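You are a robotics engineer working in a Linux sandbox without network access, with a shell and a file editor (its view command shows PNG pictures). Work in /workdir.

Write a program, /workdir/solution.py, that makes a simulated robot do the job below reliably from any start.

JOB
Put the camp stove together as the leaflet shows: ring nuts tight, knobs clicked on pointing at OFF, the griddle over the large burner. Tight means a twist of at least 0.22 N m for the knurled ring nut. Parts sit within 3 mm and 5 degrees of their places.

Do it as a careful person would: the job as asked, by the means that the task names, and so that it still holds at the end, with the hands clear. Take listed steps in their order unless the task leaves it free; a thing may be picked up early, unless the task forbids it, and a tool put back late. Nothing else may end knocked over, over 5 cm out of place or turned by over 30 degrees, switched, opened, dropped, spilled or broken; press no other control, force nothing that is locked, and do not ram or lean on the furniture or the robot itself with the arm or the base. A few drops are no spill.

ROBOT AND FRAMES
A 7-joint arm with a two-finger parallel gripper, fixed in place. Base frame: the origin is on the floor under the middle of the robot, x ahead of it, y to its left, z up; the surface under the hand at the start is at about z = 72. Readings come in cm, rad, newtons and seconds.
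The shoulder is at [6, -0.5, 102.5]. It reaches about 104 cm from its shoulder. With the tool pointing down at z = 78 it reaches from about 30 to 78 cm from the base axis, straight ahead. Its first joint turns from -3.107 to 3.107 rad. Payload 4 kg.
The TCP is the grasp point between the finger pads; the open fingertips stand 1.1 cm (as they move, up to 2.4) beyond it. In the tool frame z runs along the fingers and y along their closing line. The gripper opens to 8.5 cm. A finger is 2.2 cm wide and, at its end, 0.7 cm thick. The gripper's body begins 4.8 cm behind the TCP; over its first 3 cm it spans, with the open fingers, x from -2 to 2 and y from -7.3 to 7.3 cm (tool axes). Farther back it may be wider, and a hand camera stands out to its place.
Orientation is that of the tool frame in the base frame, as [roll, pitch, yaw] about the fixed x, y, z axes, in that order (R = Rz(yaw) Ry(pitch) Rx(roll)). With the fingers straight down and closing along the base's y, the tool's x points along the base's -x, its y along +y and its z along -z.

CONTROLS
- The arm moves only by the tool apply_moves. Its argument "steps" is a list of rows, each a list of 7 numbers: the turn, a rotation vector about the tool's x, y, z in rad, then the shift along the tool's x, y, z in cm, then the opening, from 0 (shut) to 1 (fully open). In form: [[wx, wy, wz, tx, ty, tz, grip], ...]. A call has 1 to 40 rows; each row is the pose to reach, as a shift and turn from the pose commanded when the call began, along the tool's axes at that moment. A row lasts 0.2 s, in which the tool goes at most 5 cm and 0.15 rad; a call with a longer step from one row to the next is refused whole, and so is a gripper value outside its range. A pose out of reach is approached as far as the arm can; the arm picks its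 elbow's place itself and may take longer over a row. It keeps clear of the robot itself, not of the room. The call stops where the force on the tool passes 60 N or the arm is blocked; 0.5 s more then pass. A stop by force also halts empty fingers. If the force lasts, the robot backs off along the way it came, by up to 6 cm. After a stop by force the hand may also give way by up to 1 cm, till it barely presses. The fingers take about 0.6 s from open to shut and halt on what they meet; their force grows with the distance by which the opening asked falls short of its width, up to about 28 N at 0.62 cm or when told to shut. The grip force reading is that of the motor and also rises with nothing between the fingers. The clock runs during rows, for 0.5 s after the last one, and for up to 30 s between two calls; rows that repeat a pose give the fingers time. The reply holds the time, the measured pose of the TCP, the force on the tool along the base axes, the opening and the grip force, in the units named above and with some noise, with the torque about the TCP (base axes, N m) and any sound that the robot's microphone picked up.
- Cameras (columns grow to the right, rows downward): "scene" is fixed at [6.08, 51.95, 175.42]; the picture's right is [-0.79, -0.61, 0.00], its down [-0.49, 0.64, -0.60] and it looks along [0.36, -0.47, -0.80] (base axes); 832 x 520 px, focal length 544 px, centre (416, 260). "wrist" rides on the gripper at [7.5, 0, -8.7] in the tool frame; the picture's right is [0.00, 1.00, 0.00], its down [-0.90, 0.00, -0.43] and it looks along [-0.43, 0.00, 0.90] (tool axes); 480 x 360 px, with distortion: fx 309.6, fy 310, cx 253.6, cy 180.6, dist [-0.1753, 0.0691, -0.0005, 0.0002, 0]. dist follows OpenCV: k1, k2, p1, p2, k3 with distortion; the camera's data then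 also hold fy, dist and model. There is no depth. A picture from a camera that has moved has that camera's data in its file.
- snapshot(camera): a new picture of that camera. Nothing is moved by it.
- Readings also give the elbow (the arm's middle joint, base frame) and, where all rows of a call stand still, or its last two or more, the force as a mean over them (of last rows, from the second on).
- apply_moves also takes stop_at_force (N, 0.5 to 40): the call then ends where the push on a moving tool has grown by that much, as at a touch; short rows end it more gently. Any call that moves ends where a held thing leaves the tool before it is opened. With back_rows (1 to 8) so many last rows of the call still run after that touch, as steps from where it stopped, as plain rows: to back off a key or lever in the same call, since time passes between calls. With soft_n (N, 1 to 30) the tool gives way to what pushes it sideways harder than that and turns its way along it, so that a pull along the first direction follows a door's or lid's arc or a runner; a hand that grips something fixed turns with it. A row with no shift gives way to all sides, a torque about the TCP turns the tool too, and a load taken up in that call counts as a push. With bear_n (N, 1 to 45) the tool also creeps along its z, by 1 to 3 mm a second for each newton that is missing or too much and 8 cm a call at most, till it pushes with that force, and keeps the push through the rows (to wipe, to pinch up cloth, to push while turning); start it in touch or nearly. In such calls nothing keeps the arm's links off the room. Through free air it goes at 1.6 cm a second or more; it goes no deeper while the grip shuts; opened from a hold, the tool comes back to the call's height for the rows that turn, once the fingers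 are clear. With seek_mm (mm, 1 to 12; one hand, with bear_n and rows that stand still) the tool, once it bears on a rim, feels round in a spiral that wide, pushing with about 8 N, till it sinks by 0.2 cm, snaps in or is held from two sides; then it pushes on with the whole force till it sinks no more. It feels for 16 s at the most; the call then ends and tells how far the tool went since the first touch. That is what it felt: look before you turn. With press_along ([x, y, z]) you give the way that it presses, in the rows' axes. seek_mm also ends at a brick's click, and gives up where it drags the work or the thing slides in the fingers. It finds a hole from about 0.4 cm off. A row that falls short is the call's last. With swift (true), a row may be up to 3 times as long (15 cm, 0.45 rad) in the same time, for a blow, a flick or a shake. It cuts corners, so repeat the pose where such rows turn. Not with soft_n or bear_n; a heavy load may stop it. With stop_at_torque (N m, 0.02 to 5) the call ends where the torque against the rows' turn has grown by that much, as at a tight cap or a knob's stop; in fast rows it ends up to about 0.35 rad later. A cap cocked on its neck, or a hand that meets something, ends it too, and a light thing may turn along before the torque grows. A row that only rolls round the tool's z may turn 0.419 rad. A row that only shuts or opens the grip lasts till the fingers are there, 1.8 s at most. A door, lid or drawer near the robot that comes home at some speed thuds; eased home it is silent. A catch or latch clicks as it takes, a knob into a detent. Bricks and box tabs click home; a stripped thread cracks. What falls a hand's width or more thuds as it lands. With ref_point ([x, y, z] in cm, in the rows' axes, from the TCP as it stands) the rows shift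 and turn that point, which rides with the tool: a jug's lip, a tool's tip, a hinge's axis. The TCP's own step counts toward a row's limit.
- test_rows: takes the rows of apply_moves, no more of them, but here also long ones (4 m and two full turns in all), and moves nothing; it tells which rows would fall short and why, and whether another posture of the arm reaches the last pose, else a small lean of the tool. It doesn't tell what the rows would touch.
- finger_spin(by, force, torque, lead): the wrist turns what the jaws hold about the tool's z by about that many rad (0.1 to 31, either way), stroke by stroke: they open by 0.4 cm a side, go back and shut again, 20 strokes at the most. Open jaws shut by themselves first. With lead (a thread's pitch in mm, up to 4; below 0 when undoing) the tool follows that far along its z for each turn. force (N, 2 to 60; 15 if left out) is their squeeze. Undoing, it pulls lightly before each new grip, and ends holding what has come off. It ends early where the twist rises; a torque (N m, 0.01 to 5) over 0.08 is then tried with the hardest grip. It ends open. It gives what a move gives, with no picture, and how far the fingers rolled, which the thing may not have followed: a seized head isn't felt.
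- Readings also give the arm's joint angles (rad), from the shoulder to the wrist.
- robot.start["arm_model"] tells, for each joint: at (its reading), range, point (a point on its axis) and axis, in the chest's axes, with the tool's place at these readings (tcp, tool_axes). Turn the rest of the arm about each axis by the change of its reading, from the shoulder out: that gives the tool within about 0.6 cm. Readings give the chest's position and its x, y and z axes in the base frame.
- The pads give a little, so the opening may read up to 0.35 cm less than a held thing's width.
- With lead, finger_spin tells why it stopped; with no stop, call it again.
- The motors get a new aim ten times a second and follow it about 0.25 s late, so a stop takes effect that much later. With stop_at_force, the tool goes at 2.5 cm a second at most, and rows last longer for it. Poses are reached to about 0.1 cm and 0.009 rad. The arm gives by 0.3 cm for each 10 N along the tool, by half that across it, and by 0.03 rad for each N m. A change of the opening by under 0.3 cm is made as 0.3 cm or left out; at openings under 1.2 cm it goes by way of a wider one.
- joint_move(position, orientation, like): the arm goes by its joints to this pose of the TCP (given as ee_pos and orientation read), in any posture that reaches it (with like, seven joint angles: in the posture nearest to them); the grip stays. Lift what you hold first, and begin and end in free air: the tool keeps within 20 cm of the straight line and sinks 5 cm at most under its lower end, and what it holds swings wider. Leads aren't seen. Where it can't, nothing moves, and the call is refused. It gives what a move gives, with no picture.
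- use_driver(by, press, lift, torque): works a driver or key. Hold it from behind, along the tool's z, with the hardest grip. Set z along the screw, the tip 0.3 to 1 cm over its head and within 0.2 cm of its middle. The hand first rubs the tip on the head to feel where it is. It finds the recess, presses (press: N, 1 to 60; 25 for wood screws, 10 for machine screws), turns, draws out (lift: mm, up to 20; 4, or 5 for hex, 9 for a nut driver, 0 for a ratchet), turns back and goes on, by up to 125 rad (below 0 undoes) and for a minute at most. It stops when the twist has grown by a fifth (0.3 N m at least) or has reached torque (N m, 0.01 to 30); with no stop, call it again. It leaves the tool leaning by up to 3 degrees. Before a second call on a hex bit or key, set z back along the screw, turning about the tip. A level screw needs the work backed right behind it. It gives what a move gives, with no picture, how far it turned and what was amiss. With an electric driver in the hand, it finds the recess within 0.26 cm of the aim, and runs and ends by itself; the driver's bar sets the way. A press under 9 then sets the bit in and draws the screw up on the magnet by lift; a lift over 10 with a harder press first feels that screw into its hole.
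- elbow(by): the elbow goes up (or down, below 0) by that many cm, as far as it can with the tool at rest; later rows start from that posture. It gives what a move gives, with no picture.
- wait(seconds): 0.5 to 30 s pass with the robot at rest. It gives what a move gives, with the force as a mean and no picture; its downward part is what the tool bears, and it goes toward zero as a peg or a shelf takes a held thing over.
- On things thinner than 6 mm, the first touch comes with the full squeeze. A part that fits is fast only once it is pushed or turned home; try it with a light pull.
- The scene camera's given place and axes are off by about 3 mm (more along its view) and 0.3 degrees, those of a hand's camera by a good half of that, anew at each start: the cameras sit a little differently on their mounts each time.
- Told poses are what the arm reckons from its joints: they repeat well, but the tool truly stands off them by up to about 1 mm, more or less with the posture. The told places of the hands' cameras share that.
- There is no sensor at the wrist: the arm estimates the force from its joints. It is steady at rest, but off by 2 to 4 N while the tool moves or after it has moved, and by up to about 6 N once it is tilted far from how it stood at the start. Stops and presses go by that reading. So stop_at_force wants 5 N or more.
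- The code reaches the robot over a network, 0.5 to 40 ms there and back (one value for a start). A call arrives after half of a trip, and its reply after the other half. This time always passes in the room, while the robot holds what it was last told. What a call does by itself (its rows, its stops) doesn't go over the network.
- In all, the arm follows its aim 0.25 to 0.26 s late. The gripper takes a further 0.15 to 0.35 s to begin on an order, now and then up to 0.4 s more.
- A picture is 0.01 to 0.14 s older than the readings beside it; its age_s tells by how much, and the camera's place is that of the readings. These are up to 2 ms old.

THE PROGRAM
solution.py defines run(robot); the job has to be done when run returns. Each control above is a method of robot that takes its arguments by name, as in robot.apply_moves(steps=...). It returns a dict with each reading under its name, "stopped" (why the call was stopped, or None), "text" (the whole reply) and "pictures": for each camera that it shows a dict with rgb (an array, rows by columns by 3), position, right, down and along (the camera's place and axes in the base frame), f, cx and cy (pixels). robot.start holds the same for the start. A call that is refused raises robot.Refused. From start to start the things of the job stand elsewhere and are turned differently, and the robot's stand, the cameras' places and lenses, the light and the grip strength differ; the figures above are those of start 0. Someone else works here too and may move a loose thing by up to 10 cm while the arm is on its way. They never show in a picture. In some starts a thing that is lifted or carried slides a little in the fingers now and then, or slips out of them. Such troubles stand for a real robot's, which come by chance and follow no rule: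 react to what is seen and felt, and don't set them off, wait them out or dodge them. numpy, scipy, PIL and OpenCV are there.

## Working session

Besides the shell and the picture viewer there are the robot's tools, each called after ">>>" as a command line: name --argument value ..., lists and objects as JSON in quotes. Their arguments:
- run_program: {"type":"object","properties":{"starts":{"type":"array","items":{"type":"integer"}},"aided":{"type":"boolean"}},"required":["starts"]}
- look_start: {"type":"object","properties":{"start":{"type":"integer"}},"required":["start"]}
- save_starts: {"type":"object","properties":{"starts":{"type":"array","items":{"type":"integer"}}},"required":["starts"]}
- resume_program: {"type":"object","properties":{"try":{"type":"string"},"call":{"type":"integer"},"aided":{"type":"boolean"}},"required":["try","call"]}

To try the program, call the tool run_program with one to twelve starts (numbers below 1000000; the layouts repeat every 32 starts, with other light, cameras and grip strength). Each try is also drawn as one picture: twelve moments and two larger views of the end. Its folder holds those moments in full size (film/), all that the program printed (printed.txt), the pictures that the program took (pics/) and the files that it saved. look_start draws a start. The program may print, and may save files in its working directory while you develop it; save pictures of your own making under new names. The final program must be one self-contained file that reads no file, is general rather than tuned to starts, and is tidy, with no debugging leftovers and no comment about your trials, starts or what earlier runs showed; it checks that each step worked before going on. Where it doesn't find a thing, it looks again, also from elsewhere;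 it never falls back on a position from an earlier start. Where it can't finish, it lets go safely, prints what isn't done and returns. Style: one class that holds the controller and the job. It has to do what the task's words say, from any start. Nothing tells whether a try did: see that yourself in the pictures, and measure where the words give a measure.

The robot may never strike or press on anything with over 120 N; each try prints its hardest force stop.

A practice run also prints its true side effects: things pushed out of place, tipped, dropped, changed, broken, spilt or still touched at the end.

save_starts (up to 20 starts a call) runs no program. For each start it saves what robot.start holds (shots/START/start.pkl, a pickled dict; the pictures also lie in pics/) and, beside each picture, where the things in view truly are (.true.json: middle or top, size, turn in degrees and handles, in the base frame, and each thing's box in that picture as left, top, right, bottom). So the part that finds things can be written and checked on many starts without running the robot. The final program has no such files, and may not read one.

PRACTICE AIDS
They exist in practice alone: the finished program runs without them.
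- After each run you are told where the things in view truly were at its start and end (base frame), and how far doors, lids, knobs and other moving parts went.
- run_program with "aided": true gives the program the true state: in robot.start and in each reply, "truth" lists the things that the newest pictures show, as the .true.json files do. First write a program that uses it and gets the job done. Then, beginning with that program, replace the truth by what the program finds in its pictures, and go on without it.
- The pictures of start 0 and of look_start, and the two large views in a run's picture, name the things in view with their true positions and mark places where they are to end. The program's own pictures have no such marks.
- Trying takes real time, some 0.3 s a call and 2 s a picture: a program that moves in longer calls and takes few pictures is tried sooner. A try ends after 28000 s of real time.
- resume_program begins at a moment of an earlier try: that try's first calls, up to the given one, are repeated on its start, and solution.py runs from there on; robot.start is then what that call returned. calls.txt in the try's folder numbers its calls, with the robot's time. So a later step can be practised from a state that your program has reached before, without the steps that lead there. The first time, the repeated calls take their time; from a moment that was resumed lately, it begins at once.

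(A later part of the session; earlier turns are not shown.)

```bash
cd /workdir && sed -n 1,420p src/50_job.py
```

```text
# ------------------------------------------------------------------ the job

STOVE_MARKS = np.vstack([STOVE_POSTS, STOVE_WASHERS, STOVE_ARROWS])
STOVE_OUTLINE = np.vstack([STOVE_BODY, STOVE_MARKS])
STOVE_SHELL = np.vstack([STOVE_BODY, STOVE_ARROWS])
MOUNT_SPREAD = (0.2, 0.2, 0.35, 0.006, 0.006, 0.006)
SEARCH_OFFSETS = (0, 0), (0, 0), (0.18, 0), (-0.18, 0), (0, 0.15), (0, -0.15), (0.4, 0), (-0.4, 0)
STRAY_VIEWS = (0.0, 0.0), (0.45, -1.6), (0.35, PI), (0.45, 1.6)
ATTEMPTS = 12
CLEAR_Z = TABLE_Z + 28.0
MOST_SAG = 0.35
NUT_TORQUE, NUT_LEAD = 0.33, 1.5


def straightened(pose):
    """A leaning shield's pose, set upright about its middle."""
    return standing(*carry(pose, 5 * UP)[:2], pose[2, 3], yaw_of(pose))


def settled(sightings):
    """One part for each place that has sightings: of the kind that they favour, the surest first."""
    parts, left = [], sorted(sightings, key=lambda part: -part.weight)
    while left:
        here = [part for part in left if overlap(part, left[0])]
        left = [part for part in left if not overlap(part, left[0])]
        votes = [sum(other.weight for other in here if other.kind is part.kind) for part in here]
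        parts.append((max(votes), here[int(np.argmax(votes))]))
    return [part for _, part in sorted(parts, key=lambda entry: -entry[0])]


def in_place(step, seat, pose):
    """Whether a part at a pose is as it should be on its seat; a shield may lean in its channel."""
    if step.kind.family == 'shield':
        return np.all(np.abs((inverse(pose) @ seat)[:2, 3]) < (0.24, 0.8))
    change = inverse(seat) @ pose
    twist = np.abs(wrap(yaw_of(change) - np.array(step.yaws))).min() if step.kind.symmetry else 0.0
    return np.linalg.norm(change[:3, 3]) < 0.25 and max(tilt_of(change), twist) < 0.075


class StoveAssembler:
    """Drives the arm, keeps track of what stands where, and works through the leaflet."""

    def __init__(self, robot):
        self.robot = robot
        self.mount = np.eye(4)
        self.stove = self.table = self.table_colour = self.rack = self.leaflet = None
        self.sightings, self.hints, self.fitted, self.failed = [], [], [], []
        self.shields = [SimpleNamespace(kind=kind, slot=slot, pose=None) for kind, slot in RACK_SLOTS]
        self.held = self.lost = self.stray = None
        self.read(robot.start)
        self.aim, self.opening = self.tool, FULL_OPENING

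    # -------------------------------------------------------------- the arm

    def read(self, reply):
        self.tool = shift(*reply['ee_pos'])
        self.tool[:3, :3] = Rotation.from_euler('xyz', reply['orientation']).as_matrix()
        self.width, self.joints = reply['width'], reply['joint angles']
        return reply

    def send(self, poses, **options):
        """Moves through the poses, one row each, and keeps track of the pose that is commanded."""
        for first in range(0, len(poses), 40):
            batch = np.array(poses[first:first + 40])
            moves = inverse(self.aim) @ batch
            rows = np.c_[Rotation.from_matrix(moves[:, :3, :3]).as_rotvec(), moves[:, :3, 3],
                         np.full(len(moves), min(self.opening / FULL_OPENING, 1.0))]
            reply = self.read(self.robot.apply_moves(steps=rows.tolist(), **options))
            miss = inverse(batch[-1]) @ self.tool
            miss = np.r_[miss[:3, 3], rotvec_of(miss)]
            on_track = not reply['stopped'] and np.all(np.abs(miss) < (0.25, 0.25, 0.25, 0.03, 0.03, 0.03))
            self.aim = batch[-1] @ nudge(0.15 * miss) if on_track else self.tool
            if reply['stopped']:
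                if 'stop_at_force' not in options or 'as much as was asked' not in reply['stopped']:
                    raise RuntimeError(f"a move was stopped: {reply['stopped']}")
                break
        return reply

    def move(self, goal, stride=3.0):
        """Goes straight to a pose; an arm that stays short of it gets its elbow raised."""
        for attempt in range(4):
            if attempt == 2:
                self.raise_elbow()
            self.send(paced(straight(self.aim, goal), stride))
            if alike(self.tool, goal, 0.25, 0.03):
                return
        raise RuntimeError('the arm fell short of a pose')

    def raise_elbow(self):
        """The elbow drifts aside in wide turns of the hand, and the arm then reaches less."""
        self.read(self.robot.elbow(by=20.0))

    def set_jaws(self, opening):
        self.opening = opening
        self.send([self.aim])

    def spheres(self):
        """The hand and what it holds."""
        hand = np.vstack([hand_spheres(self.width), hand_spheres(max(self.opening, 0.0))])
        return hand if self.held is None else np.vstack([hand, part_spheres(self.held.kind, self.held.pose)])

    def travel(self, goal, floor=0.0):
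        """Goes up, round the arm's axis at the lowest height that is clear, and down to a pose."""
        twisted = self.joints[5] < -0.4 or self.joints[3] > 2.5 or max(abs(self.joints[2]), abs(self.joints[4])) > 2.0
        if twisted and self.held is None:
            self.unwind()
        start, end = to_polar(self.aim), to_polar(goal)
        start[3] = self.joints[6] + wrap(start[3] - self.joints[6])
        spheres, solids = self.spheres(), self.solids()
        wanted = min(1.5, clearance(goal, spheres, solids) - 0.1)
        routes = []
        for z in np.arange(max(min(start[2], end[2]), floor), max(116.0, start[2], end[2], floor) + 1, 1.5):
            over_start, over_end = start.copy(), end.copy()
            over_start[2], over_end[2] = max(z, start[2]), max(z, end[2])
            room = clearance(swing(over_start, over_end)(np.linspace(0, 1, 70)), spheres, solids).min()
            routes.append((room, [start, over_start, over_end, end]))
            if room >= wanted:
                break
        corners = max(routes, key=lambda route: route[0])[1]
        poses = [pose for a, b in zip(corners, corners[1:]) if np.abs(a - b).max() > 1e-3
                 for pose in paced(swing(a, b), 4.5 if self.held is None else 2.0)]
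        if poses:
            self.send(poses)
        if abs(self.joints[2]) > 0.7:
            self.raise_elbow()
        if not alike(self.tool, goal, 0.25, 0.03):
            self.move(goal)

    def press_down(self, goal, force, beyond=0.5):
        """Lowers the tool onto a pose till it presses with a force; returns how far above it that was."""
        height = self.aim[2, 3] - goal[2, 3]
        levels = np.r_[np.arange(height - 0.3, 1.0, -0.3), np.arange(min(height - 0.15, 0.9), -beyond, -0.15), -beyond]
        reply = self.send(lifted(goal, levels), stop_at_force=force)
        return self.tool[2, 3] - goal[2, 3], reply

    # -------------------------------------------------------------- looking

    def look(self):
        """A picture from the hand's camera, with the fingers masked out."""
        view = make_view(self.robot.snapshot(camera='wrist')['pictures']['wrist'], self.mount)
        for hull in finger_hulls(self.width):
            blank_out(view, carry(self.tool, hull))
        return view

    def look_at(self, target, distance, slant, roll, floor=0.0):
        """A picture of a point, or as near to that view as the hand has room; roll 0 looks from beyond it."""
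        azimuth = azimuth_of(target)
        options = np.array(list(itertools.product((0, 5, 10, 20), (0, 0.15, 0.3, 0.5, 0.75, -0.25), wrap(ALL_YAWS))))
        poses = np.array([standing(*target, azimuth) @ turn(y=-inward) @ camera_pose(distance + more, slant, roll, spin)
                          for more, inward, spin in options])
        cramped = np.maximum(30 - np.linalg.norm(poses[:, :2, 3] - SHOULDER[:2], axis=1), 0)
        costs = np.abs(options) @ (0.12, 5.0, 0.3) + (PI - tilt_of(poses)) ** 2 + 0.03 * cramped ** 2
        spheres, solids = self.spheres(), self.solids()
        usable = (reach_margin(poses) >= 0) & (lowest(poses, spheres) > TABLE_Z + 2)
        for index in np.argsort(costs):
            if usable[index] and clearance(poses[index], spheres, solids) > 2:
                self.travel(poses[index], floor)
                return self.look()
        raise RuntimeError('there is no room to look from')

    def views_round(self, pose):
        return [self.look_at(pose[:3, 3] + 3 * UP, 36.0, 0.35, roll) for roll in (-1.9, PI, 1.9)]

    def sweep(self, radius, roll, azimuths):
        """Pictures of the table from high up, round the arm."""
        if abs(azimuths[0] - azimuth_of(self.tool[:3, 3])) > abs(azimuths[-1] - azimuth_of(self.tool[:3, 3])):
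            azimuths = azimuths[::-1]
        views = []
        for azimuth in azimuths:
            self.travel(shift(*around_arm(radius, azimuth, TABLE_Z)) @ camera_pose(50.0, 0.0, azimuth + roll), 110.0)
            views.append(self.look())
        return views

    def near_sweep(self):
        return self.sweep(52.0, PI / 2, np.radians(np.arange(-84, 85, 24)))

    def far_sweep(self, offset=0.0):
        azimuths = [a for a in np.radians(np.arange(-120, 121, 24)) + offset
                    if inside(self.table, around_arm(70.0, a, TABLE_Z)) > -4]
        return self.sweep(70.0, 0.0, azimuths)

    def unwind(self):
        """Rises with the fingers coming upright, and takes up the arm's plain posture with the elbow on top."""
        radius, azimuth, _, roll, _, _ = start = to_polar(self.aim)
        try:
            self.send(paced(swing(start, np.array([radius, azimuth, 114.0, roll, 0.0, 0.0])), 3.0))
        except RuntimeError:
            if self.tool[2, 3] < CLEAR_Z:
                raise
        azimuth = float(np.clip(azimuth_of(self.tool[:3, 3]), -1.4, 1.4))
        goal = shift(*around_arm(42.0, azimuth, 116.0)) @ tool_pose(azimuth, 0.4)
        with contextlib.suppress(self.robot.Refused):
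            self.read(self.robot.joint_move(
                position=goal[:3, 3].tolist(), like=[azimuth, 0.0, 0.0, 1.4, 0.0, 1.3, 0.0],
                orientation=Rotation.from_matrix(goal[:3, :3]).as_euler('xyz').tolist()))
            self.aim = self.tool

    def survey(self):
        """Finds the table, the stove, the rack, the leaflet and the loose parts."""
        self.unwind()
        views = self.near_sweep()
        self.find_stove(views)
        self.table, _ = find_table(make_mosaic(views), self.stove)
        views += self.far_sweep()
        self.table, self.table_colour = find_table(make_mosaic(views), self.stove)
        self.find_rack(views)
        self.find_leaflet(views)
        self.calibrate()
        for view in views:
            view.pose = view.told @ self.mount
            self.note_parts(view)

    def find_stove(self, views):
        """Finds the green stove, and with it the parts that are on it."""
        mosaic, before = make_mosaic(views), self.stove
        guess = find_patch(mosaic, mosaic.green, (15, 10)) @ shift(z=DECK_Z - TABLE_Z)
        outline = STOVE_SHELL if self.fitted else STOVE_OUTLINE
        self.stove = lock_on(facing_views(views, guess), outline, both_ways(guess, before), (2, 2), 0.12).pose
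        for part in self.fitted:
            part.pose = self.stove @ inverse(before) @ part.pose

    def find_rack(self, views):
        """Finds the brown rack and the shields in it; the gap between the short ones tells its front."""
        mosaic = make_mosaic(views)
        free = (box_distance(mosaic.grid, self.stove, (15, 10)) > 1.5) & (inside(self.table, mosaic.grid) > 1)
        guess = find_patch(mosaic, np.clip(-greener(mosaic, self.table_colour), -0.05, 0.4) * free, (14, 4))
        views = facing_views(views, guess)
        shields = np.vstack([placed(part.slot, part.kind.outline) for part in self.shields])
        self.rack = lock_on(views, np.vstack([RACK_BLOCK, shields]), both_ways(guess, self.rack), (1.4, 1.5), 0.14).pose
        if self.rack_is_full():
            self.rack = max(both_ways(self.rack), key=lambda way: agreement(
                views, shields[np.abs(shields[:, 0]) < 3], poses_around(way, (0, 0.6, 0.1), (1, 0.6, 0.1)), 1.0).max())
        for part in self.shields:
            part.pose = self.rack @ part.slot

    def rack_is_full(self):
        return len(self.shields) == len(RACK_SLOTS) and self.lost is None

    def find_leaflet(self, views):
        """Finds the leaflet, which stands facing the arm."""
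        mosaic = make_mosaic(views)
        free = (box_distance(mosaic.grid, self.stove, (15, 10)) > 1.5) & (inside(self.table, mosaic.grid) > -12)
        free &= np.linalg.norm((mosaic.grid - SHOULDER)[..., :2], axis=2) > 30
        guess = find_patch(mosaic, np.clip(greener(mosaic, self.table_colour), 0, 0.15) * free, (21, 7))
        guess = max(both_ways(guess), key=lambda pose: pose[:2, 1] @ (pose[:2, 3] - SHOULDER[:2])) @ shift(y=-6)
        scene = make_view(self.robot.snapshot(camera='scene')['pictures']['scene'], np.eye(4))
        views = [*facing_views(views, guess, 4), scene]
        for guesses in ([guess], poses_around(guess, (0, 10, 10), (1, 10, 10), (5, 0.45, 0.45))):
            found = lock_on(views, LEAFLET, guesses, (6, 7), 0.25)
            if found.match > 0.45:
                break
        self.leaflet = found.pose

    def calibrate(self):
        """Measures the stove's pose and the camera's true mount together, in views from all round."""
        middle, (large, small) = self.stove[:3, 3], (carry(self.stove, np.array([*at, 2.9])) for at in POSTS)
        views = [self.look_at(*aim, floor=92.0) for aim in (
            (middle, 32, 0.0, 0.0), (middle, 26, 0.3, -1.9), (large, 18, 0.45, -1.0), (middle, 23, 0.0, 0.5),
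            (small, 18, 0.45, 1.2), (middle, 26, 0.3, 1.9))]
        self.stove = lock_on(views[:2], STOVE_OUTLINE, both_ways(self.stove), (1, 1), 0.04).pose
        for outline, reach in ((STOVE_OUTLINE, 6.0), (STOVE_MARKS, 4.0), (STOVE_MARKS, 2.0)):
            found = fit(views, outline, self.stove, (1, 1, 0.002, 0, 0, 0.1), reach, MOUNT_SPREAD)
            self.stove, self.mount = found.pose, self.mount @ found.mount
            for view in views:
                view.pose = view.told @ self.mount
        if found.match < 0.4:
            raise RuntimeError('the stove was not found')

    # -------------------------------------------------------------- what stands where

    def unhidden(self, view):
        """A view with the leaflet and the loose shields masked out."""
        view = copy_of(view)
        blank_out(view, carry(self.leaflet @ LEAFLET_BOARD, box_points(-22, 22, -1, 31, -1, 0, 12)))
        for shield in self.shields:
            blank_out(view, carry(shield.pose, box_points(-shield.kind.radius, shield.kind.radius, 0, 0, 0, 10, 6)))
        return view

    def note_parts(self, view):
        """Notes the loose parts that a view shows, and returns those that stand upright."""
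        view = self.unhidden(view)
        blank_out(view, carry(self.stove, box_points(-15, 15, -10, 10, -5, 0, 8)))
        found = [part for part in spot_parts(view, self.table_colour) if inside(self.table, part.pose[:3, 3]) > -2
                 and box_distance(part.pose[:3, 3], self.stove, (15, 10)) > 1
                 and box_distance(part.pose[:3, 3], self.rack, (14, 3.5)) > 1]
        upright = [part for part in found if part.upright]
        self.sightings += upright
        self.hints += [part for part in found if not part.upright]
        return upright

    def forget(self, part):
        self.sightings = [other for other in self.sightings if not overlap(part, other)]

    def loose_parts(self):
        return settled(self.sightings)

    def solids(self, without=(), body=True):
        """Everything that the hand has to keep clear of, but for some parts and maybe the stove's body."""
        if self.leaflet is None:
            return []
        solids = [box(self.rack, 14.1, 3.6, 0.0, 2.8), *deck_solids(self.stove),
                  box(self.leaflet @ LEAFLET_BOARD @ shift(y=15.2), 21.3, 15.7, -1.0, 0.3),
                  *(tube(self.stove @ shift(*at), 1.0, 2.9) for at in POSTS)]
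        if body:
            solids += [box(self.stove, 15.0, 10.0, -5.0, 0.0), box(self.stove @ shift(9.0, 10.6), 4.0, 0.6, -4.0, -1.0)]
        for part in self.loose_parts() + self.shields + self.fitted:
            if not any(part is other for other in (*without, self.held and self.held.part)):
                solids += solids_of(part.kind, part.pose)
        return solids

    def floor_under(self, pose):
        """The height of the deck or the table, whichever lies under a pose."""
        return DECK_Z if box_distance(pose[:3, 3], self.stove, (15, 10)) < 0 and pose[2, 3] > DECK_Z - 1 else TABLE_Z

    # -------------------------------------------------------------- planning

    def placings(self, step, seat, held, opening):
        """The tool poses that put a held part at its seat, with their costs."""
        below = [part for part in self.fitted if apart(part.pose, seat) < 1 and step.kind is not SUPPORT]
        poses = np.array([seat @ turn(z=yaw) @ inverse(held) for yaw in step.yaws])
        solids = [solid for solid in self.solids(below, body=False) if apart(solid.pose, seat) > 0.5]
        margin = reach_margin(shift(z=step.hover + 0.5) @ poses)
        cramped = np.where(margin < 0, np.inf, 0.06 * np.maximum(5 - margin, 0) ** 2)
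        return poses, pose_costs(poses, opening, near(solids, seat), DECK_Z - 0.25) + cramped

    def plan(self, part, step=None):
        """The grasp that suits both where the part stands and, with a step, where it goes."""
        grasps, floor = grasps_for(part), self.floor_under(part.pose)
        poses = part.pose @ np.array([grasp.pose for grasp in grasps])
        solids = [solid for solid in near(self.solids([part], body=floor < DECK_Z), part.pose)
                  if part.kind is SUPPORT or floor < DECK_Z or apart(solid.pose, part.pose) > 0.6]
        costs = pose_costs(poses, grasps[0].opening, solids, floor)
        costs += [grasp.cost for grasp in grasps] + 0.1 * np.abs(roll_of(poses) - roll_of(self.tool))
        for failed in self.failed:
            costs += [3.0 * alike(pose, failed, 1.5, 0.35) for pose in poses]
        best, least = None, np.inf
        for index in np.argsort(costs):
            if costs[index] + 0.05 >= least:
                break
            grasp, cost = grasps[index], costs[index]
            if step is not None:
                cost += self.placings(step, self.stove @ step.seat, grasp.held, grasp.opening)[1].min()
            if cost < least:
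                best, least = grasp, cost
        if best is None:
            raise RuntimeError(f'there is no way to take the {part.kind.name}')
        return best

    # -------------------------------------------------------------- finding

    def find(self, kind):
        """A loose part of a kind; looks where one was lost, and over the whole table if none is known."""
        place, self.lost, self.stray, self.hints = self.lost, None, None, []
        stray = None if place is None else self.find_stray(kind, place)
        if stray is not None:
            return stray
        for search in (self.far_sweep, self.near_sweep, lambda: self.far_sweep(0.2), list):
            parts = [part for part in self.loose_parts() if part.kind is kind]
            if parts:
                return min(parts[:2], key=lambda part: any(apart(part.pose, pose) < 8 for pose in self.failed))
            for view in search():
                self.note_parts(view)
        hints = [hint for hint in self.hints
                 if hint.kind is kind and not any(overlap(hint, part) for part in self.loose_parts())]
        places = [*(hint.pose for hint in settled(hints)[:4]), self.stove, self.rack]
        return next(filter(None, (self.find_stray(kind, pose[:3, 3]) for pose in places)), None)

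    def find_stray(self, kind, place):
        """Looks for a part that may have fallen near a place, from afar and from close by; both must agree."""
        self.opening, others = FULL_OPENING, self.loose_parts() + self.fitted
        place, rounds = np.r_[place[:2], TABLE_Z + 2], []
        for distance, least in ((30.0, 0.25), (20.0, 0.3 if kind.radius < 3 else 0.42)):
            views = [self.unhidden(self.look_at(place, distance, *angles, floor=88.0)) for angles in STRAY_VIEWS]
            fits = hunt(views, kind, place, self.table_colour, self.stove, others)
            rounds.append([found for found in fits if found.match > least])
            if not rounds[-1]:
                return None
            place = max(fits, key=lambda found: found.match).place
        pairs = [(far, close) for far, close in itertools.product(*rounds) if math.dist(far.place, close.place) < 1.5]
        if not pairs:
            return None
        _, found = max(pairs, key=lambda pair: pair[0].match + pair[1].match)
        pose, floor = found.pose, self.floor_under(found.pose)
        if kind is NUT and tilt_of(pose) > PI / 2:
            pose = pose @ shift(z=kind.height) @ turn(x=PI)
        level = tilt_of(pose) * kind.radius < 0.25 and abs(pose[2, 3] - floor) < 0.3
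        if level:
            pose = standing(*found.place[:2], floor)
        if kind.symmetry and tilt_of(pose) < 0.7:
            pose = ranked(views, kind.marks, poses_around(pose, (5, PI / kind.symmetry, 0.02)))[0]
        part = SimpleNamespace(kind=kind, pose=pose, weight=10.0)
        if level and not any(overlap(part, other) for other in others):
            self.sightings.append(part)
        else:
            self.stray = part
        return part

    def find_shield(self, step):
        """The next shield: in its channel if it was left there, else in the rack, found anew in case of doubt."""
        shield, seat = self.shields[0], self.stove @ step.seat @ turn(z=step.yaws[0])
        if self.lost is not None and apart(shift(*self.lost), seat) < 3 and self.measure_shield(shield, seat):
            return shield
        doubtful = self.rack_is_full() or self.lost is not None or self.failed
        if not doubtful and self.measure_shield(shield, shield.pose):
            return shield
        self.opening = FULL_OPENING
        self.find_rack(self.views_round(self.rack))
        return shield if self.measure_shield(shield, shield.pose) else None

    def measure_shield(self, shield, guess):
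        """Measures a shield that stands near a pose, in two views in which its ends show; tells if it is there."""
        shield.pose, middle, outline = guess, carry(guess, 6 * UP), shield.kind.outline
        facing = min((wrap(yaw_of(guess) + side - azimuth_of(middle)) for side in (-PI / 2, PI / 2)), key=abs)
        facing += PI if abs(facing) < 1.0 and apart(guess, shift(*SHOULDER)) > 40 else 0.0
        shield.views = [self.look_at(middle, 20 + shield.kind.radius, 0.45, facing + side) for side in (-0.5, 0.5)]
        pose = ranked(shield.views, outline, poses_around(guess, (0, 2.0, 0.1), (1, 1.0, 0.1)))[0]
        found = fit(shield.views, outline, pose, (1, 0.3, 0.05, 0.02, 0, 0.01))
        if found.match > 0.35:
            shield.pose = straightened(found.pose)
        return found.match > 0.35
```

```bash
cd /workdir && sed -n 420,810p src/50_job.py
```

```text
        return found.match > 0.35

    def confirm(self, part, view, wide=False):
        """Takes a part's pose from a close view, or forgets the part if it is not there.

        A wide view also shows what stands round the part.
        """
        if part is self.stray:
            return
        sightings = self.note_parts(view) if wide else []
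        if part.kind.family == 'shield':
            found = fit([*part.views, view], part.kind.outline, part.pose, (0.1, 0.3, 0.02, 0.02, 0, 0.01), 4.0)
            if found.match < 0.3:
                raise RuntimeError(f'the {part.kind.name} is not where it was')
            part.pose = straightened(found.pose)
            return
        found = refine_part([view], part.kind, part.pose)
        if found.seen < 0.3:
            return
        rivals = [other for other in sightings if overlap(other, part) and other.kind is not part.kind
                  and other.match > found.match + 0.1]
        self.forget(part)
        if found.match < 0.3 or rivals:
            self.sightings += [other for other in sightings if overlap(other, part)]
            raise RuntimeError(f'the {part.kind.name} is not where it was')
        if part.kind is KNOB and found.match + fit_pointer(view, found.pose).match < 1.15:
            self.lost = found.pose[:3, 3]
            raise RuntimeError('the knob does not stand upright')
        if part.kind.symmetry:
            period = 2 * PI / part.kind.symmetry
            found.pose = found.pose @ turn(z=period * round((yaw_of(part.pose) - yaw_of(found.pose)) / period))
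        part.pose, part.weight = found.pose, 10.0
        self.sightings.append(part)

    # -------------------------------------------------------------- holding

    def approach(self, part, step):
        """Brings the open hand before a part, looking at it again on the way; returns the grasp."""
        try:
            grasp = self.plan(part, step)
        except RuntimeError:
            self.confirm(part, self.look_at(part.pose[:3, 3], 25.0, 0.0, 0.0))
            grasp = self.plan(part, step)
        for _ in range(3):
            self.opening = grasp.opening
            self.travel(backed(part.pose @ grasp.pose, [9.0])[0])
            self.confirm(part, self.look(), wide=True)
            grasp = self.plan(part, step)
            if alike(backed(part.pose @ grasp.pose, [9.0])[0], self.tool, 2.0, 0.3):
                break
        self.move(backed(part.pose @ grasp.pose, [2.4])[0])
        self.confirm(part, self.look())
        return grasp

    def pick(self, part, step=None):
        """Takes a part up, with a grasp that suits its step if there is one."""
        self.failed.append(part.pose)
        self.lost = part.pose[:3, 3] if part is self.stray else self.lost
        grasp = self.approach(part, step)
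        goal = self.failed[-1] = part.pose @ grasp.pose
        self.move(backed(goal, [2.1])[0])
        if part is not self.stray:
            self.forget(part)
        self.lost = part.pose[:3, 3]
        self.send(backed(goal, (1.7, 1.3, 0.9, 0.6, 0.35, 0.15, 0.0, 0.0)), stop_at_force=8.0)
        if not alike(self.tool, goal, 0.25, 0.04):
            raise RuntimeError(f'the fingers met something on their way to the {part.kind.name}')
        self.set_jaws(max(grasp.width - 0.8, 0.0))
        if not max(0.08, grasp.width - 0.4) < self.width < grasp.width + 0.35:
            raise RuntimeError(f'the fingers did not close on the {part.kind.name}')
        self.failed.pop()
        self.held = SimpleNamespace(kind=part.kind, pose=grasp.held, grasp=grasp, width=self.width, part=part)
        if part.kind.family == 'shield':
            self.send(backed(self.aim, np.arange(1, 9) * 0.4))
        else:
            self.lift()

    def lift(self):
        """Takes the held part off its support and measures how it sits between the pads."""
        held, stray = self.held, self.held.part is self.stray
        outline = held.outline = held.kind.body if stray or held.kind is GRIDDLE else held.kind.outline
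        if stray or held.kind is GRIDDLE or tilt_of(held.grasp.pose @ held.grasp.held) > 0.05:
            self.move(lifted(self.aim, [3.0])[0], 1.0)
            held.seen = self.find_held(self.look(), held.pose)
            if held.seen.match > 0.4:
                held.pose = held.seen.pose
            held.seen.pose = held.pose
            return
        view = self.look()
        guesses = [held.part.pose, *(self.tool @ turn(z=a) @ held.pose for a in np.linspace(-0.1, 0.1, 11))]
        found = fit([view], outline, ranked([view], outline, guesses)[0], (0.3, 0.3, 0.02, 0.01, 0.01, 0.1), 5.0)
        if found.match > 0.3 and found.seen > 0.15:
            held.pose = inverse(self.tool) @ found.pose
        held.seen = self.fit_held(view, held.pose)
        self.move(lifted(self.aim, [2.0])[0], 1.0)

    def holding(self):
        return self.held is not None and self.width > max(0.5 * self.held.width, self.held.width - 0.4)

    def fit_held(self, view, pose, search=False):
        """Fits the held part, which can slide and turn between the pads; the pose is in the tool frame."""
        pads = shift(z=fingertip(self.width) - 0.6)
        outline, guess = placed(inverse(pads) @ pose, self.held.outline), self.tool @ pads
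        if search:
            spans = (0, 0.9, 0.1), (1, 0.12, 0.12), (2, 0.9, 0.15), (4, 0.2, 0.05)
            guess = ranked([view], outline, poses_around(guess, *spans))[0]
        found = fit([view], outline, guess, (0.2, 0.08, 0.2, 0.03, 0.05, 0.01))
        found.pose = inverse(self.tool) @ found.pose @ inverse(pads) @ pose
        return found

    def find_held(self, view, pose):
        """The better of two fits of the held part: from a pose, and from a search round it."""
        return max((self.fit_held(view, pose, search) for search in (False, True)), key=lambda found: found.match)

    def check_hold(self, view):
        """Makes sure that the part is still held, and measures it anew if it has slid."""
        held = self.held
        if not self.holding():
            raise RuntimeError(f'the {held.kind.name} has slipped out')
        if held.kind.family == 'shield':
            return
        seen = held.seen
        found = self.find_held(view, seen.pose)
        before, now = (project(view, carry(self.tool @ pose, held.outline[:, :3]))
                       for pose in (seen.pose, found.pose))
        trusted = found.match > max(0.35, 0.6 * seen.match) and found.seen > 0.15
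        if trusted and np.linalg.norm(now - before, axis=1).mean() > 2.5:
            held.pose, held.seen = found.pose @ inverse(seen.pose) @ held.pose, found
        if tilt_of(inverse(held.grasp.held) @ held.pose) > MOST_SAG:
            raise RuntimeError(f'the {held.kind.name} has turned in the fingers')
        if held.kind is KNOB:
            found = fit_pointer(view, self.tool @ held.pose)
            if found.match > 0.6:
                held.pose = held.pose @ turn(z=yaw_of(inverse(self.tool @ held.pose) @ found.pose))

    def let_go(self):
        """Opens the fingers round the held part, and returns the pose in which it is left."""
        pose, opening, self.held = self.tool @ self.held.pose, self.held.grasp.opening, None
        self.set_jaws(opening)
        return pose

    def set_down(self):
        """Puts a shield back, and another part on a free patch of the table, as upright as the hand can get it."""
        held = self.held
        shield = held.kind.family == 'shield'
        goal = held.part.pose @ inverse(held.pose) if shield else self.plan_rest()
        self.travel(lifted(goal, [3.5])[0])
        for aside in (0.0, 0.25, -0.25, 0.5, -0.5, 0.0) if shield else (0.0,):
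            self.move(lifted(goal @ shift(y=aside), [3.5])[0])
            if self.press_down(goal @ shift(y=aside), 6.0, 0.2)[0] < SLOT_DEPTH - 0.3:
                break
        self.lost = self.let_go()[:3, 3]
        self.move(backed(self.aim, [6.0])[0], 2.0)

    def plan_rest(self):
        """The tool pose for set_down; a part that is held by its faces stays on its side."""
        held, solids = self.held, self.solids()
        upright = inverse(held.pose)
        axis = np.cross(upright[:3, 2], -UP)
        axis /= np.linalg.norm(axis) + 1e-9
        tilts, yaws = (grid.ravel() for grid in np.meshgrid(np.radians(np.arange(0, 91, 5)), ALL_YAWS))
        poses = np.array([turn(z=yaw) @ turn(*axis * tilt) @ upright for tilt, yaw in zip(tilts, yaws)])
        touch = lowest(poses, part_spheres(held.kind, held.pose))
        drops = np.maximum(touch + 0.15 - lowest(poses, hand_spheres(held.grasp.opening)), 0)
        poses[:, 2, 3] += drops - touch
        spots = [shift(*around_arm(radius, azimuth, TABLE_Z))
                 for radius in np.arange(44, 73, 4) for azimuth in np.arange(-1.3, 1.31, 0.08)]
        probe = np.array([[0.0, 0.0, 1.0, held.kind.radius + 3.0 * (tilt_of(upright) < 2.3)]])
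        spots = [spot for spot in spots if inside(self.table, spot[:3, 3]) > 10 and clearance(spot, probe, solids) > 3]
        best, least = None, np.inf
        for rank, spot in enumerate(sorted(spots, key=lambda spot: apart(spot, self.tool))[::2]):
            costs = pose_costs(spot @ poses, held.grasp.opening, near(solids, spot), TABLE_Z)
            costs += 6 * np.abs(tilts - PI / 2 * abs(upright[2, 1])) + drops + 0.03 * apart(spot, self.tool)
            if costs.min() < least:
                best, least = spot @ poses[costs.argmin()], costs.min()
            if least < 1.5 + rank / 2:
                break
        if best is None:
            raise RuntimeError(f'there is no room to put the {held.kind.name} down')
        return best

    # -------------------------------------------------------------- fitting

    def follow_stove(self, step, view):
        """The seat of a step as a view shows it."""
        kind = self.held.kind
        view = copy_of(view)
        if kind is not SUPPORT and kind.family != 'shield':
            shape = np.vstack([circle(kind.radius, z)[:, :3] for z in (0, kind.height)])
            blank_out(view, carry(self.tool @ self.held.pose, shape))
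        if fit([view], STOVE_SHELL, self.stove, (0.1, 0.1, 0.02, 0, 0, 0.005)).match < 0.22:
            self.find_stove(self.views_round(self.stove))
            raise RuntimeError('the stove is not where it was')
        seat = self.stove @ step.seat
        if step.guide is not None:
            found = fit([view], step.guide, seat, (0.1, 0.1, 0, 0, 0, 0), 4.0)
            if found.match > 0.5 and found.seen > 0.5:
                inward = (seat - found.pose)[:3, 3]
                return shift(*inward * min(1.0, step.play / (np.linalg.norm(inward) + 1e-9))) @ found.pose
        return seat

    def put_on(self, step):
        """Carries the held part over its place and lowers it home."""
        kind, grasp, part = step.kind, self.held.grasp, self.held.part
        seat = self.stove @ step.seat
        poses, costs = self.placings(step, seat, self.held.pose, grasp.opening)
        if np.isinf(costs.min()):
            raise RuntimeError(f'the {kind.name} cannot be put on as it is held')
        spin = turn(z=step.yaws[np.argmin(costs + 0.05 * np.abs(roll_of(poses) - roll_of(self.tool)))])
        goal = seat @ spin @ inverse(self.held.pose)
        aside = goal[:3, 0] * (1, 1, 0) * (0.0 if step.guide is None or kind is SUPPORT else -0.9 * kind.radius)
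        self.travel(lifted(shift(*aside) @ goal, [8.0])[0])
        view = self.look()
        self.check_hold(view)
        seat = self.follow_stove(step, view) @ spin
        self.lower(step, seat)
        if kind is KNOB:
            self.point_knob(seat)
        self.lost = self.let_go()[:3, 3]
        if kind is NUT:
            self.tighten(seat, NUT_TRAVEL)
        elif kind is KNOB:
            self.click_on(seat)
        self.move(backed(self.aim, [6.0])[0], 2.0)
        if kind is not NUT and not self.sits_at(step, seat, part):
            raise RuntimeError(f'the {kind.name} is not in its place')
        part.pose = seat

    def lower(self, step, seat):
        """Lowers the held part till it rests on its seat; where it catches, tries again close by."""
        for offset in SEARCH_OFFSETS:
            for _ in range(3):
                hover = lifted(seat @ shift(*offset) @ inverse(self.held.pose), [step.hover])[0]
                self.move(hover)
                self.check_hold(self.look())
                goal = seat @ shift(*offset) @ inverse(self.held.pose)
                if alike(lifted(goal, [step.hover])[0], hover, 0.1, 0.03):
                    break
            self.move(lifted(goal, [step.hover])[0])
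            if self.press_down(goal, step.force)[0] < step.slack:
                return
            self.move(lifted(self.aim, [0.5])[0], 1.0)
        raise RuntimeError(f'the {step.kind.name} does not go home')

    def point_knob(self, seat):
        """Slides the held knob down its spindle and turns it till it points as it should."""
        self.press_down(shift(z=(seat - self.aim @ self.held.pose)[2, 3]) @ self.aim, 20.0, -0.15)
        for _ in range(3):
            self.check_hold(self.look())
            error = wrap(yaw_of(seat) - yaw_of(self.tool @ self.held.pose))
            if abs(error) < 0.02:
                return
            self.move(self.aim @ self.held.pose @ turn(z=error) @ inverse(self.held.pose))

    def click_on(self, seat):
        """Presses a knob that sits on its spindle till it clicks, with the lowest edge of the shut fingertips."""
        self.move(lifted(self.aim, [3.0])[0], 1.0)
        self.set_jaws(0.0)
        edge = np.array([1.1 * np.clip(-10 * self.aim[2, 0], -1, 1), 0.0, fingertip(0.0)])
        goal = shift(*carry(seat, KNOB.height * UP) - carry(self.aim, edge)) @ self.aim
        for force in (28.0, 36.0):
            self.move(lifted(goal, [0.8])[0], 1.0)
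            if 'snap' in str(self.press_down(goal, force, force / 15)[1].get('heard')):
                return
        raise RuntimeError('the knob does not click on')

    def spin(self, **options):
        """Turns the nut with the fingers; returns how far that takes it down, and whether it came tight."""
        reply = self.read(self.robot.finger_spin(lead=math.copysign(NUT_LEAD, options['by']), **options))
        self.aim = self.tool
        if self.width < 2 * NUT.radius + 0.5:
            self.set_jaws(self.opening)
        return abs(reply['fingers rolled']) * NUT_LEAD / (20 * PI), 'torque asked' in (reply['stopped'] or '')

    def tighten(self, seat, height):
        """Runs a nut down its post from a height till it is tight.

        Each turn starts with the wrist at one end of its best half turn. A nut that should be down
        is first eased, since the twist is felt only as it rises; one that jams on the way is undone.
        """
        self.opening, tight = 2 * NUT.radius + 1.4, False
        for _ in range(8):
            upright = tool_pose(azimuth_of(seat[:3, 3]) + math.copysign(PI / 2, self.joints[6]))
            level = max(height, 0.0) + WALLS['nut'][0] + fingertip(2 * NUT.radius)
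            self.travel(shift(*seat[:3, 3]) @ shift(z=level) @ upright)
            if height < 0.05:
                self.spin(by=-1.5, force=40.0)
            way, tight = self.spin(by=11.0, force=20.0, torque=NUT_TORQUE)
            height -= way
            if tight:
                break
        if tight and height > 0.3:
            self.spin(by=-min((NUT_TRAVEL - height) / NUT_LEAD * 20 * PI + 3.0, 31.0), force=30.0)
        if not tight or height > 0.3:
            raise RuntimeError('the ring nut does not come tight')

    def sits_at(self, step, seat, part):
        """Looks whether the part that was let go sits in its place."""
        if step.kind.family == 'shield':
            return self.measure_shield(part, seat) and in_place(step, seat, part.pose)
        views = []
        for roll in (None, -1.3, 1.3):
            views.append(self.look() if roll is None else self.look_at(seat[:3, 3], 20.0, 0.4, roll))
            if step.kind is KNOB:
                found, least = fit_pointer(views[-1], seat), 0.5
            else:
                found, least = fit(views, step.kind.outline, seat, (0.15, 0.15, 0.1, 0.02, 0.02, 0.1), 5.0), 0.35
            if found.match > least and alike(found.pose, seat, 0.27, 0.08):
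                return True
        return False

    # -------------------------------------------------------------- the whole job

    def recover(self):
        """Gets the hand empty and clear after a mishap."""
        if self.holding():
            self.send(lifted(self.aim, np.arange(1, 7) * 0.5))
            self.set_down()
            return
        if self.held is not None:
            self.lost, self.held = (self.tool @ self.held.pose)[:3, 3], None
        elif self.opening < self.width:
            self.set_jaws(self.width + 1.4)
        if self.tool[2, 3] < CLEAR_Z:
            try:
                self.move(backed(self.aim, [4.0])[0], 2.0)
            except RuntimeError:
                self.unwind()

    def work_on(self, step, part):
        """Does what a part needs next, and tells whether it is fitted then; a fallen one is first stood up."""
        seat = self.stove @ step.seat
        if step.kind is NUT and apart(part.pose, seat) < 0.5 and tilt_of(part.pose) < 0.2:
            self.lost = seat[:3, 3]
            self.tighten(seat, min(part.pose[2, 3] - seat[2, 3], NUT_TRAVEL))
            self.move(backed(self.aim, [6.0])[0], 2.0)
        elif step.kind is KNOB or not in_place(step, seat, part.pose):
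            if part is self.stray:
                self.pick(part)
                self.set_down()
                return False
            self.pick(part, step)
            self.put_on(step)
        return True

    def fit_part(self, step):
        """Tries a step till its part is in place."""
        self.failed, self.lost, trouble = [], None, None
        for _ in range(ATTEMPTS):
            try:
                if trouble is not None:
                    self.recover()
                    trouble = None
                part = self.find_shield(step) if step.kind.family == 'shield' else self.find(step.kind)
                if part is None:
                    trouble = f'no {step.kind.name} was found'
                    break
                if self.work_on(step, part):
                    self.forget(part)
                    self.shields = [other for other in self.shields if other is not part]
                    self.fitted.append(part)
                    return
            except (RuntimeError, self.robot.Refused) as error:
                trouble = error
        raise RuntimeError(trouble or f'the {step.kind.name} does not stay upright')

    def run(self):
        steps = leaflet_steps()
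        try:
            self.survey()
            while steps:
                self.fit_part(steps[0])
                steps.pop(0)
        except (RuntimeError, self.robot.Refused) as trouble:
            print(f'Stopped, because {trouble}. Not fitted:', ', '.join(step.kind.name for step in steps))
            with contextlib.suppress(RuntimeError, self.robot.Refused):
                self.recover()
        with contextlib.suppress(RuntimeError, self.robot.Refused):
            self.move(lifted(self.aim, [max(0.0, 108.0 - self.aim[2, 3])])[0])


def run(robot):
    StoveAssembler(robot).run()
```

```bash
cd /workdir && cat tools/raw.py && cat tools/c2.py && cat tools/c3.py && cat tools/dbg.py && ls runs | tail -30
```

```text
exec(open('/workdir/tools/h.py').read())
def pics(run): 
    fs=[f for f in glob.glob(f'/workdir/runs/{run}/pics/*.png') if not os.path.basename(f).startswith('000_')]
    return sorted(fs,key=lambda f:int(os.path.basename(f).split('_')[0]))
def picture(f):
    p=json.load(open(f[:-3]+'json')); p['rgb']=np.ascontiguousarray(cv2.imread(f)[...,::-1]); return p
CAM=np.eye(4); CAM[:3,:3]=np.array([[0,1,0],[-math.cos(CAMERA_SLANT),0,-math.sin(CAMERA_SLANT)],[-math.sin(CAMERA_SLANT),0,math.cos(CAMERA_SLANT)]]).T; CAM[:3,3]=CAMERA_IN_HAND
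def rawview(run,n,mount=np.eye(4),width=8.5):
    p=picture(f'/workdir/runs/{run}/pics/{n:03d}_wrist.png'); v=make_view(p,mount); v.raw=p['rgb']; v.tool=v.told@inverse(CAM)
    for h in finger_hulls(width): blank_out(v,carry(v.tool,h))
    return v
def surveyed(run):
    f=f'/workdir/tmp/sv_{run}.pkl'
    j=StoveAssembler(Fake())
    if os.path.exists(f): vars(j).update(_U(open(f,'rb')).load()); return j
    it=iter(pics(run))
    def look():
        g=next(it); return rawview(run,int(os.path.basename(g).split('_')[0]),j.mount)
    j.look=look; j.travel=lambda *a,**k: None; j.unwind=lambda: None; j.look_at=lambda *a,**k: look()
    j.robot=SimpleNamespace(snapshot=lambda camera: {'pictures':{'scene':picture(next(it))}})
    j.survey()
    class P(pickle.Pickler):
        def persistent_id(self,o): return o.name if isinstance(o,SimpleNamespace) and any(o is k for k in KINDS.values()) else None
    P(open(f,'wb')).dump({k:v for k,v in vars(j).items() if k not in ('robot','look','travel','unwind','look_at','hints')})
    return j
exec(open('/workdir/tools/raw.py').read())
run='045_start202'; j=surveyed(run); print(j.stove[:3,3], j.mount[:3,3]); k=CUPS[1]
others=[p for p in j.loose_parts() if p.kind.family in ('ring','top','knob','support','griddle')]
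ims=[]
for ns in ((262,265,267,269),(271,274,276,278)):
    views=[j.unhidden(rawview(run,n,j.mount)) for n in ns]
    f=hunt(views,k,np.array([60,32,74.]),j.table_colour,j.stove,others)
    print(f.match,math.degrees(tilt_of(f.pose)),(f.pose@k.middle)[:3,3])
    for v in views:
        im=show(v,[placed(f.pose,k.body)],4); u=(project(v,np.array([59.8,34,73.7]))*4).astype(int); ims.append(im[max(u[1]-170,0):u[1]+170,u[0]-170:u[0]+170])
mont(ims,'/workdir/tmp/a.png',4,1)
print([ (round(math.degrees(tilt_of(r))), (r@k.middle)[2,3].round(2)) for r in k.rests])
exec(open('/workdir/tools/raw.py').read())
run='045_start202'; j=surveyed(run); k=CUPS[1]
others=[p for p in j.loose_parts() if p.kind.family in ('ring','top','knob','support','griddle')]
_max=max
def max(a,*b,**kw):
    if 'default' in kw and 'key' in kw:
        for f in sorted(a,key=lambda f:-f.match)[:7]: print('   m%.2f seen %.2f t%.0f'%(f.match,f.seen,math.degrees(tilt_of(f.pose))),(f.pose@k.middle)[:3,3])
    return _max(a,*b,**kw)
print(j.leaflet[:3,3], math.degrees(yaw_of(j.leaflet)))
for ns in ((262,265,267,269),(271,274,276,278),(340,342,344,346),(348,350,353,356)):
    views=[j.unhidden(rawview(run,n,j.mount)) for n in ns]
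    f=hunt(views,k,np.array([60,34,74.]),j.table_colour,j.stove,others); print()
for f in pics(run)[-26:]:
    p=picture(f); print(f[-13:-10],p['position'],p['along'],p['down'])


# ================================================================== PRACTICE WRAPPER (not in the final file)
import pickle as _pk, time as _tm, io as _io, sys as _sys, base64 as _b64, traceback as _tb
np.set_printoptions(precision=2, suppress=True, linewidth=200)
_KINDS = {k.name: k for k in ROUND_KINDS + [SHORT_SHIELD, LONG_SHIELD]}
_G = SimpleNamespace(n=0, t=0.0, meta={}, job=None, truth=[], stack=[], fits=[])
_RESUME = None
_SKIP = False
class _P(_pk.Pickler):
    def persistent_id(self, o):
        return o.name if isinstance(o, SimpleNamespace) and any(o is k for k in _KINDS.values()) else None
class _U(_pk.Unpickler):
    def persistent_load(self, n): return _KINDS[n]
def _strip(p): return SimpleNamespace(**{k: v for k, v in vars(p).items() if k != 'views'})
def _state(j):
    d = {k: v for k, v in vars(j).items() if k not in ('robot', 'steps', 'survey', 'hints')}
    d['shields'], d['fitted'] = ([_strip(p) for p in d[k]] for k in ('shields', 'fitted'))
    if j.held is not None: d['held'] = SimpleNamespace(**{**vars(j.held), 'part': _strip(j.held.part)})
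    b = _io.BytesIO(); _P(b).dump(d); return b.getvalue()
_LOG = open('log.txt', 'w', buffering=1); _SHORT = []
def _log(*a):
    print(f'[{_G.n:4d} {_G.t:6.1f}]', *a, file=_LOG)
    if a[0] in ('MISHAP in', 'CRASH', 'SKIP', 'REFUSED'): _SHORT.append(f'{_G.n} s{len(_G.job.fitted)} ' + ' '.join(map(str, a[:4]))[:110])
def _d(a, b):
    m = inverse(a) @ b
    return f'{m[:3,3]} {np.degrees(rotvec_of(m)).round(1)}'
class _Robot:
    def __init__(s, r): s.r = r; s.start = r.start; s.Refused = r.Refused
    def __getattr__(s, name):
        f = getattr(s.r, name)
        def call(**kw):
            try: r = f(**kw)
            except s.r.Refused as e:
                _log('REFUSED', name, str(e)[:200]); raise
            _G.n += 1; _G.t = r.get('time', _G.t)
            if name == 'snapshot':
                j = _G.job; _G.truth = r.get('truth') or []
                _G.meta[_G.n] = dict(tool=j.tool, width=j.width, mount=j.mount, where='/'.join(_G.stack), truth=_G.truth, state=_state(j) if j.leaflet is not None else None)
            else:
                st = r.get('stopped'); _G.last = r
                _G.meta.setdefault('calls', []).append((_G.n, name, '/'.join(_G.stack), r.get('ee_pos'), r.get('orientation'), r.get('joint angles'), r.get('ft_force'), st))
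                if st and 'left the tool' in st: _log('SLIP', _G.job.held and _G.job.held.kind.name, 'tool', r['ee_pos'], 'since grip %.1f' % (_G.t - _G.grip[0]), 'moved', np.array(r['ee_pos']) - _G.grip[1])
                if _G.job.held is None: _G.grip = _G.t, np.array(r['ee_pos'])
                if st and 'as much as was asked' not in st: _log('STOP', name, st[:260], 'w', r.get('width'), 'F', r.get('ft_force'))
                if r.get('heard'): _log('HEARD', r['heard'], '/'.join(_G.stack))
                if any('out of reach' in k for k in r): _log('OUT OF REACH', '/'.join(_G.stack), r['ee_pos'], r['joint angles'])
                if name in ('elbow', 'joint_move'): _log('  ' + name, _G.meta['calls'][-2:][0][5], r['joint angles'], np.array(r['ee_pos']) - _G.meta['calls'][-2:][0][3])
                if name == 'finger_spin': _log('spin', r.get('fingers rolled'), r['ee_pos'], r['torque'], 'w', r['width'], 'q', r['joint angles'])
            return r
        return call
def _true(kind, pose):
    key = {'ring nut': 'nut', 'griddle': 'griddle'}.get(kind.name, kind.name)
    c = [t for t in _G.truth if key in t['name']]
    if not c: return ''
    t = min(c, key=lambda t: np.hypot(*(np.array(t['centre'][:2]) - pose[:2, 3])))
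    return f"TRUE d{np.array(t['centre'])-carry(pose, UP*kind.height/2)} tilt {t['tilt']} yaw {t['yaw']}/{math.degrees(yaw_of(pose)):.0f}"
_fit = fit
def fit(views, outline, pose, *a, **k):
    f = _fit(views, outline, pose, *a, **k); f.start = pose; _G.fits.append(f); return f
def _fs(f): return f'm{f.match:.2f} s{f.seen:.2f} {_d(f.start, f.pose)}'
def _wrap(name, after=None):
    f = getattr(StoveAssembler, name, None)
    if f is None: return
    def g(self, *a, **k):
        _G.stack.append(name); n0 = len(_G.fits); t0 = _tm.process_time()
        before = SimpleNamespace(held=None if self.held is None else self.held.pose, arg=getattr(a[0], 'pose', None) if a else None)
        try: r = f(self, *a, **k)
        except RuntimeError as e:
            if not getattr(e, 'told', 0): _log('MISHAP in', '/'.join(_G.stack), ':', e, '|', [_fs(x) for x in _G.fits[n0:][-2:]]); _log('   last', _G.last.get('stopped'), 'F', _G.last.get('ft_force'), 'T', _G.last.get('torque'), 'w', self.width, 'miss', _d(_G.goal, self.tool), 'q', self.joints); e.told = 1
            raise
        finally: _G.stack.pop()
        if after: after(self, a, r, _G.fits[n0:], before, _tm.process_time() - t0)
        return r
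    setattr(StoveAssembler, name, g)
def _pol(p): v = to_polar(p); return f'r{v[0]:.0f} az{math.degrees(v[1]):.0f} roll{v[3]:.2f} lean{np.degrees(v[4:]).round()}'
def _survey(j, a, r, F, b, dt):
    _log('survey cpu %.0f' % dt, 'stove', j.stove[:3, 3], round(math.degrees(yaw_of(j.stove)), 1), 'mount', _d(np.eye(4), j.mount), 'rack', j.rack[:2, 3], round(math.degrees(yaw_of(j.rack))), 'leaflet', j.leaflet[:2, 3], round(math.degrees(yaw_of(j.leaflet))))
    L = j.loose_parts(); _log('   ', len(L), [(p.kind.name, *p.pose[:2, 3].round(1).tolist()) for p in L])
_wrap('survey', _survey)
for _n in ('find_stove', 'find_rack', 'find_leaflet'): _wrap(_n, lambda j, a, r, F, b, dt, n=_n: _log(n, np.array([f.match * f.seen ** .5 for f in F[:8]])))
_agree = agreement
def agreement(views, outline, poses, blur):
    r = _agree(views, outline, poses, blur)
    if len(poses) == 169 and _G.stack[-1:] == ['find_rack']: _log('  gap %.2f' % (r.max() / len(views)))
    return r
_wrap('calibrate', lambda j, a, r, F, b, dt: _log('calibrate', [round(f.match, 2) for f in F[-3:]]))
_wrap('plan', lambda j, a, r, F, b, dt: _log('  plan', _pol(a[0].pose @ r.pose), 'room %.2f' % clearance(a[0].pose @ r.pose, hand_spheres(r.opening), j.solids([a[0]])), 'cpu %.1f' % dt))
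_wrap('confirm', lambda j, a, r, F, b, dt: F and _log('  confirm', f'm{max(f.match for f in F[-5:]):.2f} s{F[-1].seen:.2f}', _d(b.arg, a[0].pose), _true(a[0].kind, a[0].pose)))
_wrap('measure_shield', lambda j, a, r, F, b, dt: _log('  shield', _pol(j.tool), _fs(F[-1]), _d(a[1], a[0].pose), _true(a[0].kind, a[0].pose)))
_wrap('pick', lambda j, a, r, F, b, dt: _log('  picked w', j.width, [round(f.match, 2) for f in F[-2:]], 'vs plan', _d(j.held.grasp.held, j.held.pose), 'free', _d(j.held.pose, getattr(j.held, 'seen', j.held).pose)))
_wrap('check_hold', lambda j, a, r, F, b, dt: _log('  hold', 'SLID' if not alike(j.held.pose, b.held, 1e-3, 1) else '', ' | '.join(f'm{f.match:.2f}'  for f in F), _d(b.held, j.held.pose) if j.held.pose is not b.held else '', 'w', j.width, _true(j.held.kind, j.tool @ j.held.pose)))
_wrap('follow_stove', lambda j, a, r, F, b, dt: _log('  follow', _pol(j.tool), ' | '.join(_fs(f) for f in F[-2:])))
_wrap('press_down', lambda j, a, r, F, b, dt: _log('  press', a[1], 'gap %.2f' % r[0], 'xy', (j.tool - a[0])[:2, 3], 'stopped' if r[1]['stopped'] else 'no stop', r[1]['ft_force']))
_wrap('point_knob', lambda j, a, r, F, b, dt: _log('  knob error %.1f' % math.degrees(wrap(yaw_of(a[0]) - yaw_of(j.tool @ j.held.pose))), 'm%.2f' % F[-1].match))
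_wrap('sits_at', lambda j, a, r, F, b, dt: _log('  seat', r, ' | '.join(_fs(f) for f in F[-3:]), _true(a[0].kind, a[1])))
_hunt = hunt
def hunt(views, kind, *a):
    fs = _hunt(views, kind, *a); f = max(fs, key=lambda f: f.match, default=None)
    _log('  stray hunt', kind.name, f and 'm%.2f t%.0f %s' % (f.match, math.degrees(tilt_of(f.pose)), (f.pose @ kind.middle)[:3, 3]), f and _true(kind, f.pose)); return fs
_wrap('plan_rest', lambda j, a, r, F, b, dt: _log('  rest', _pol(r), 'part tilt %.0f' % math.degrees(tilt_of(r @ j.held.pose)), 'cpu %.1f' % dt))
for _n in ('put_on', 'tighten', 'recover', 'find', 'look_at', 'sweep', 'set_down', 'find_stray', 'find_shield', 'unwind', 'lower', 'click_on'): _wrap(_n)
_send = StoveAssembler.send
def _sd(self, poses, **k): _G.goal = poses[-1]; return _send(self, poses, **k)
StoveAssembler.send = _sd
_fit_part = StoveAssembler.fit_part
def _fp(self, step):
    _log('STEP', len(self.fitted), step.kind.name)
    _G.meta[f'step{len(self.fitted)}'] = (_G.n, _state(self)); _pk.dump(_G.meta, open('meta.pkl', 'wb'))
    try: return _fit_part(self, step)
    except RuntimeError as e:
        if not _SKIP: raise
        _log('SKIP', step.kind.name, e); self.fitted.append(SimpleNamespace(kind=step.kind, pose=self.stove @ step.seat))
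StoveAssembler.fit_part = _fp
def run(robot):
    j = _G.job = StoveAssembler(_Robot(robot))
    if _RESUME:
        _G.n = _RESUME[0]; vars(j).update(_U(_io.BytesIO(_b64.b64decode(_RESUME[1]))).load())
        j.survey = lambda: None; j.read(robot.start); j.aim = j.tool
        global leaflet_steps
        rest = leaflet_steps()[len(j.fitted):][:_RESUME[2]]; leaflet_steps = lambda: rest
    try: j.run()
    except Exception: _log('CRASH', _tb.format_exc()[-90:]); _tb.print_exc(file=_LOG)
    _log('END fitted', len(j.fitted), 'cpu %.0f' % _tm.process_time())
    print(*_SHORT[:5], f'fitted {len(j.fitted)}, {len(_SHORT)} notes', sep='\n')
    _pk.dump(_G.meta, open('meta.pkl', 'wb'))
042_start177
042_start178
042_start179
042_start180
043_start181
043_start182
043_start183
043_start184
043_start185
043_start186
043_start187
043_start188
043_start189
043_start190
043_start191
043_start192
044_start192
045_start193
045_start194
045_start195
045_start196
045_start197
045_start198
045_start199
045_start200
045_start201
045_start202
045_start203
045_start204
046_start202
```

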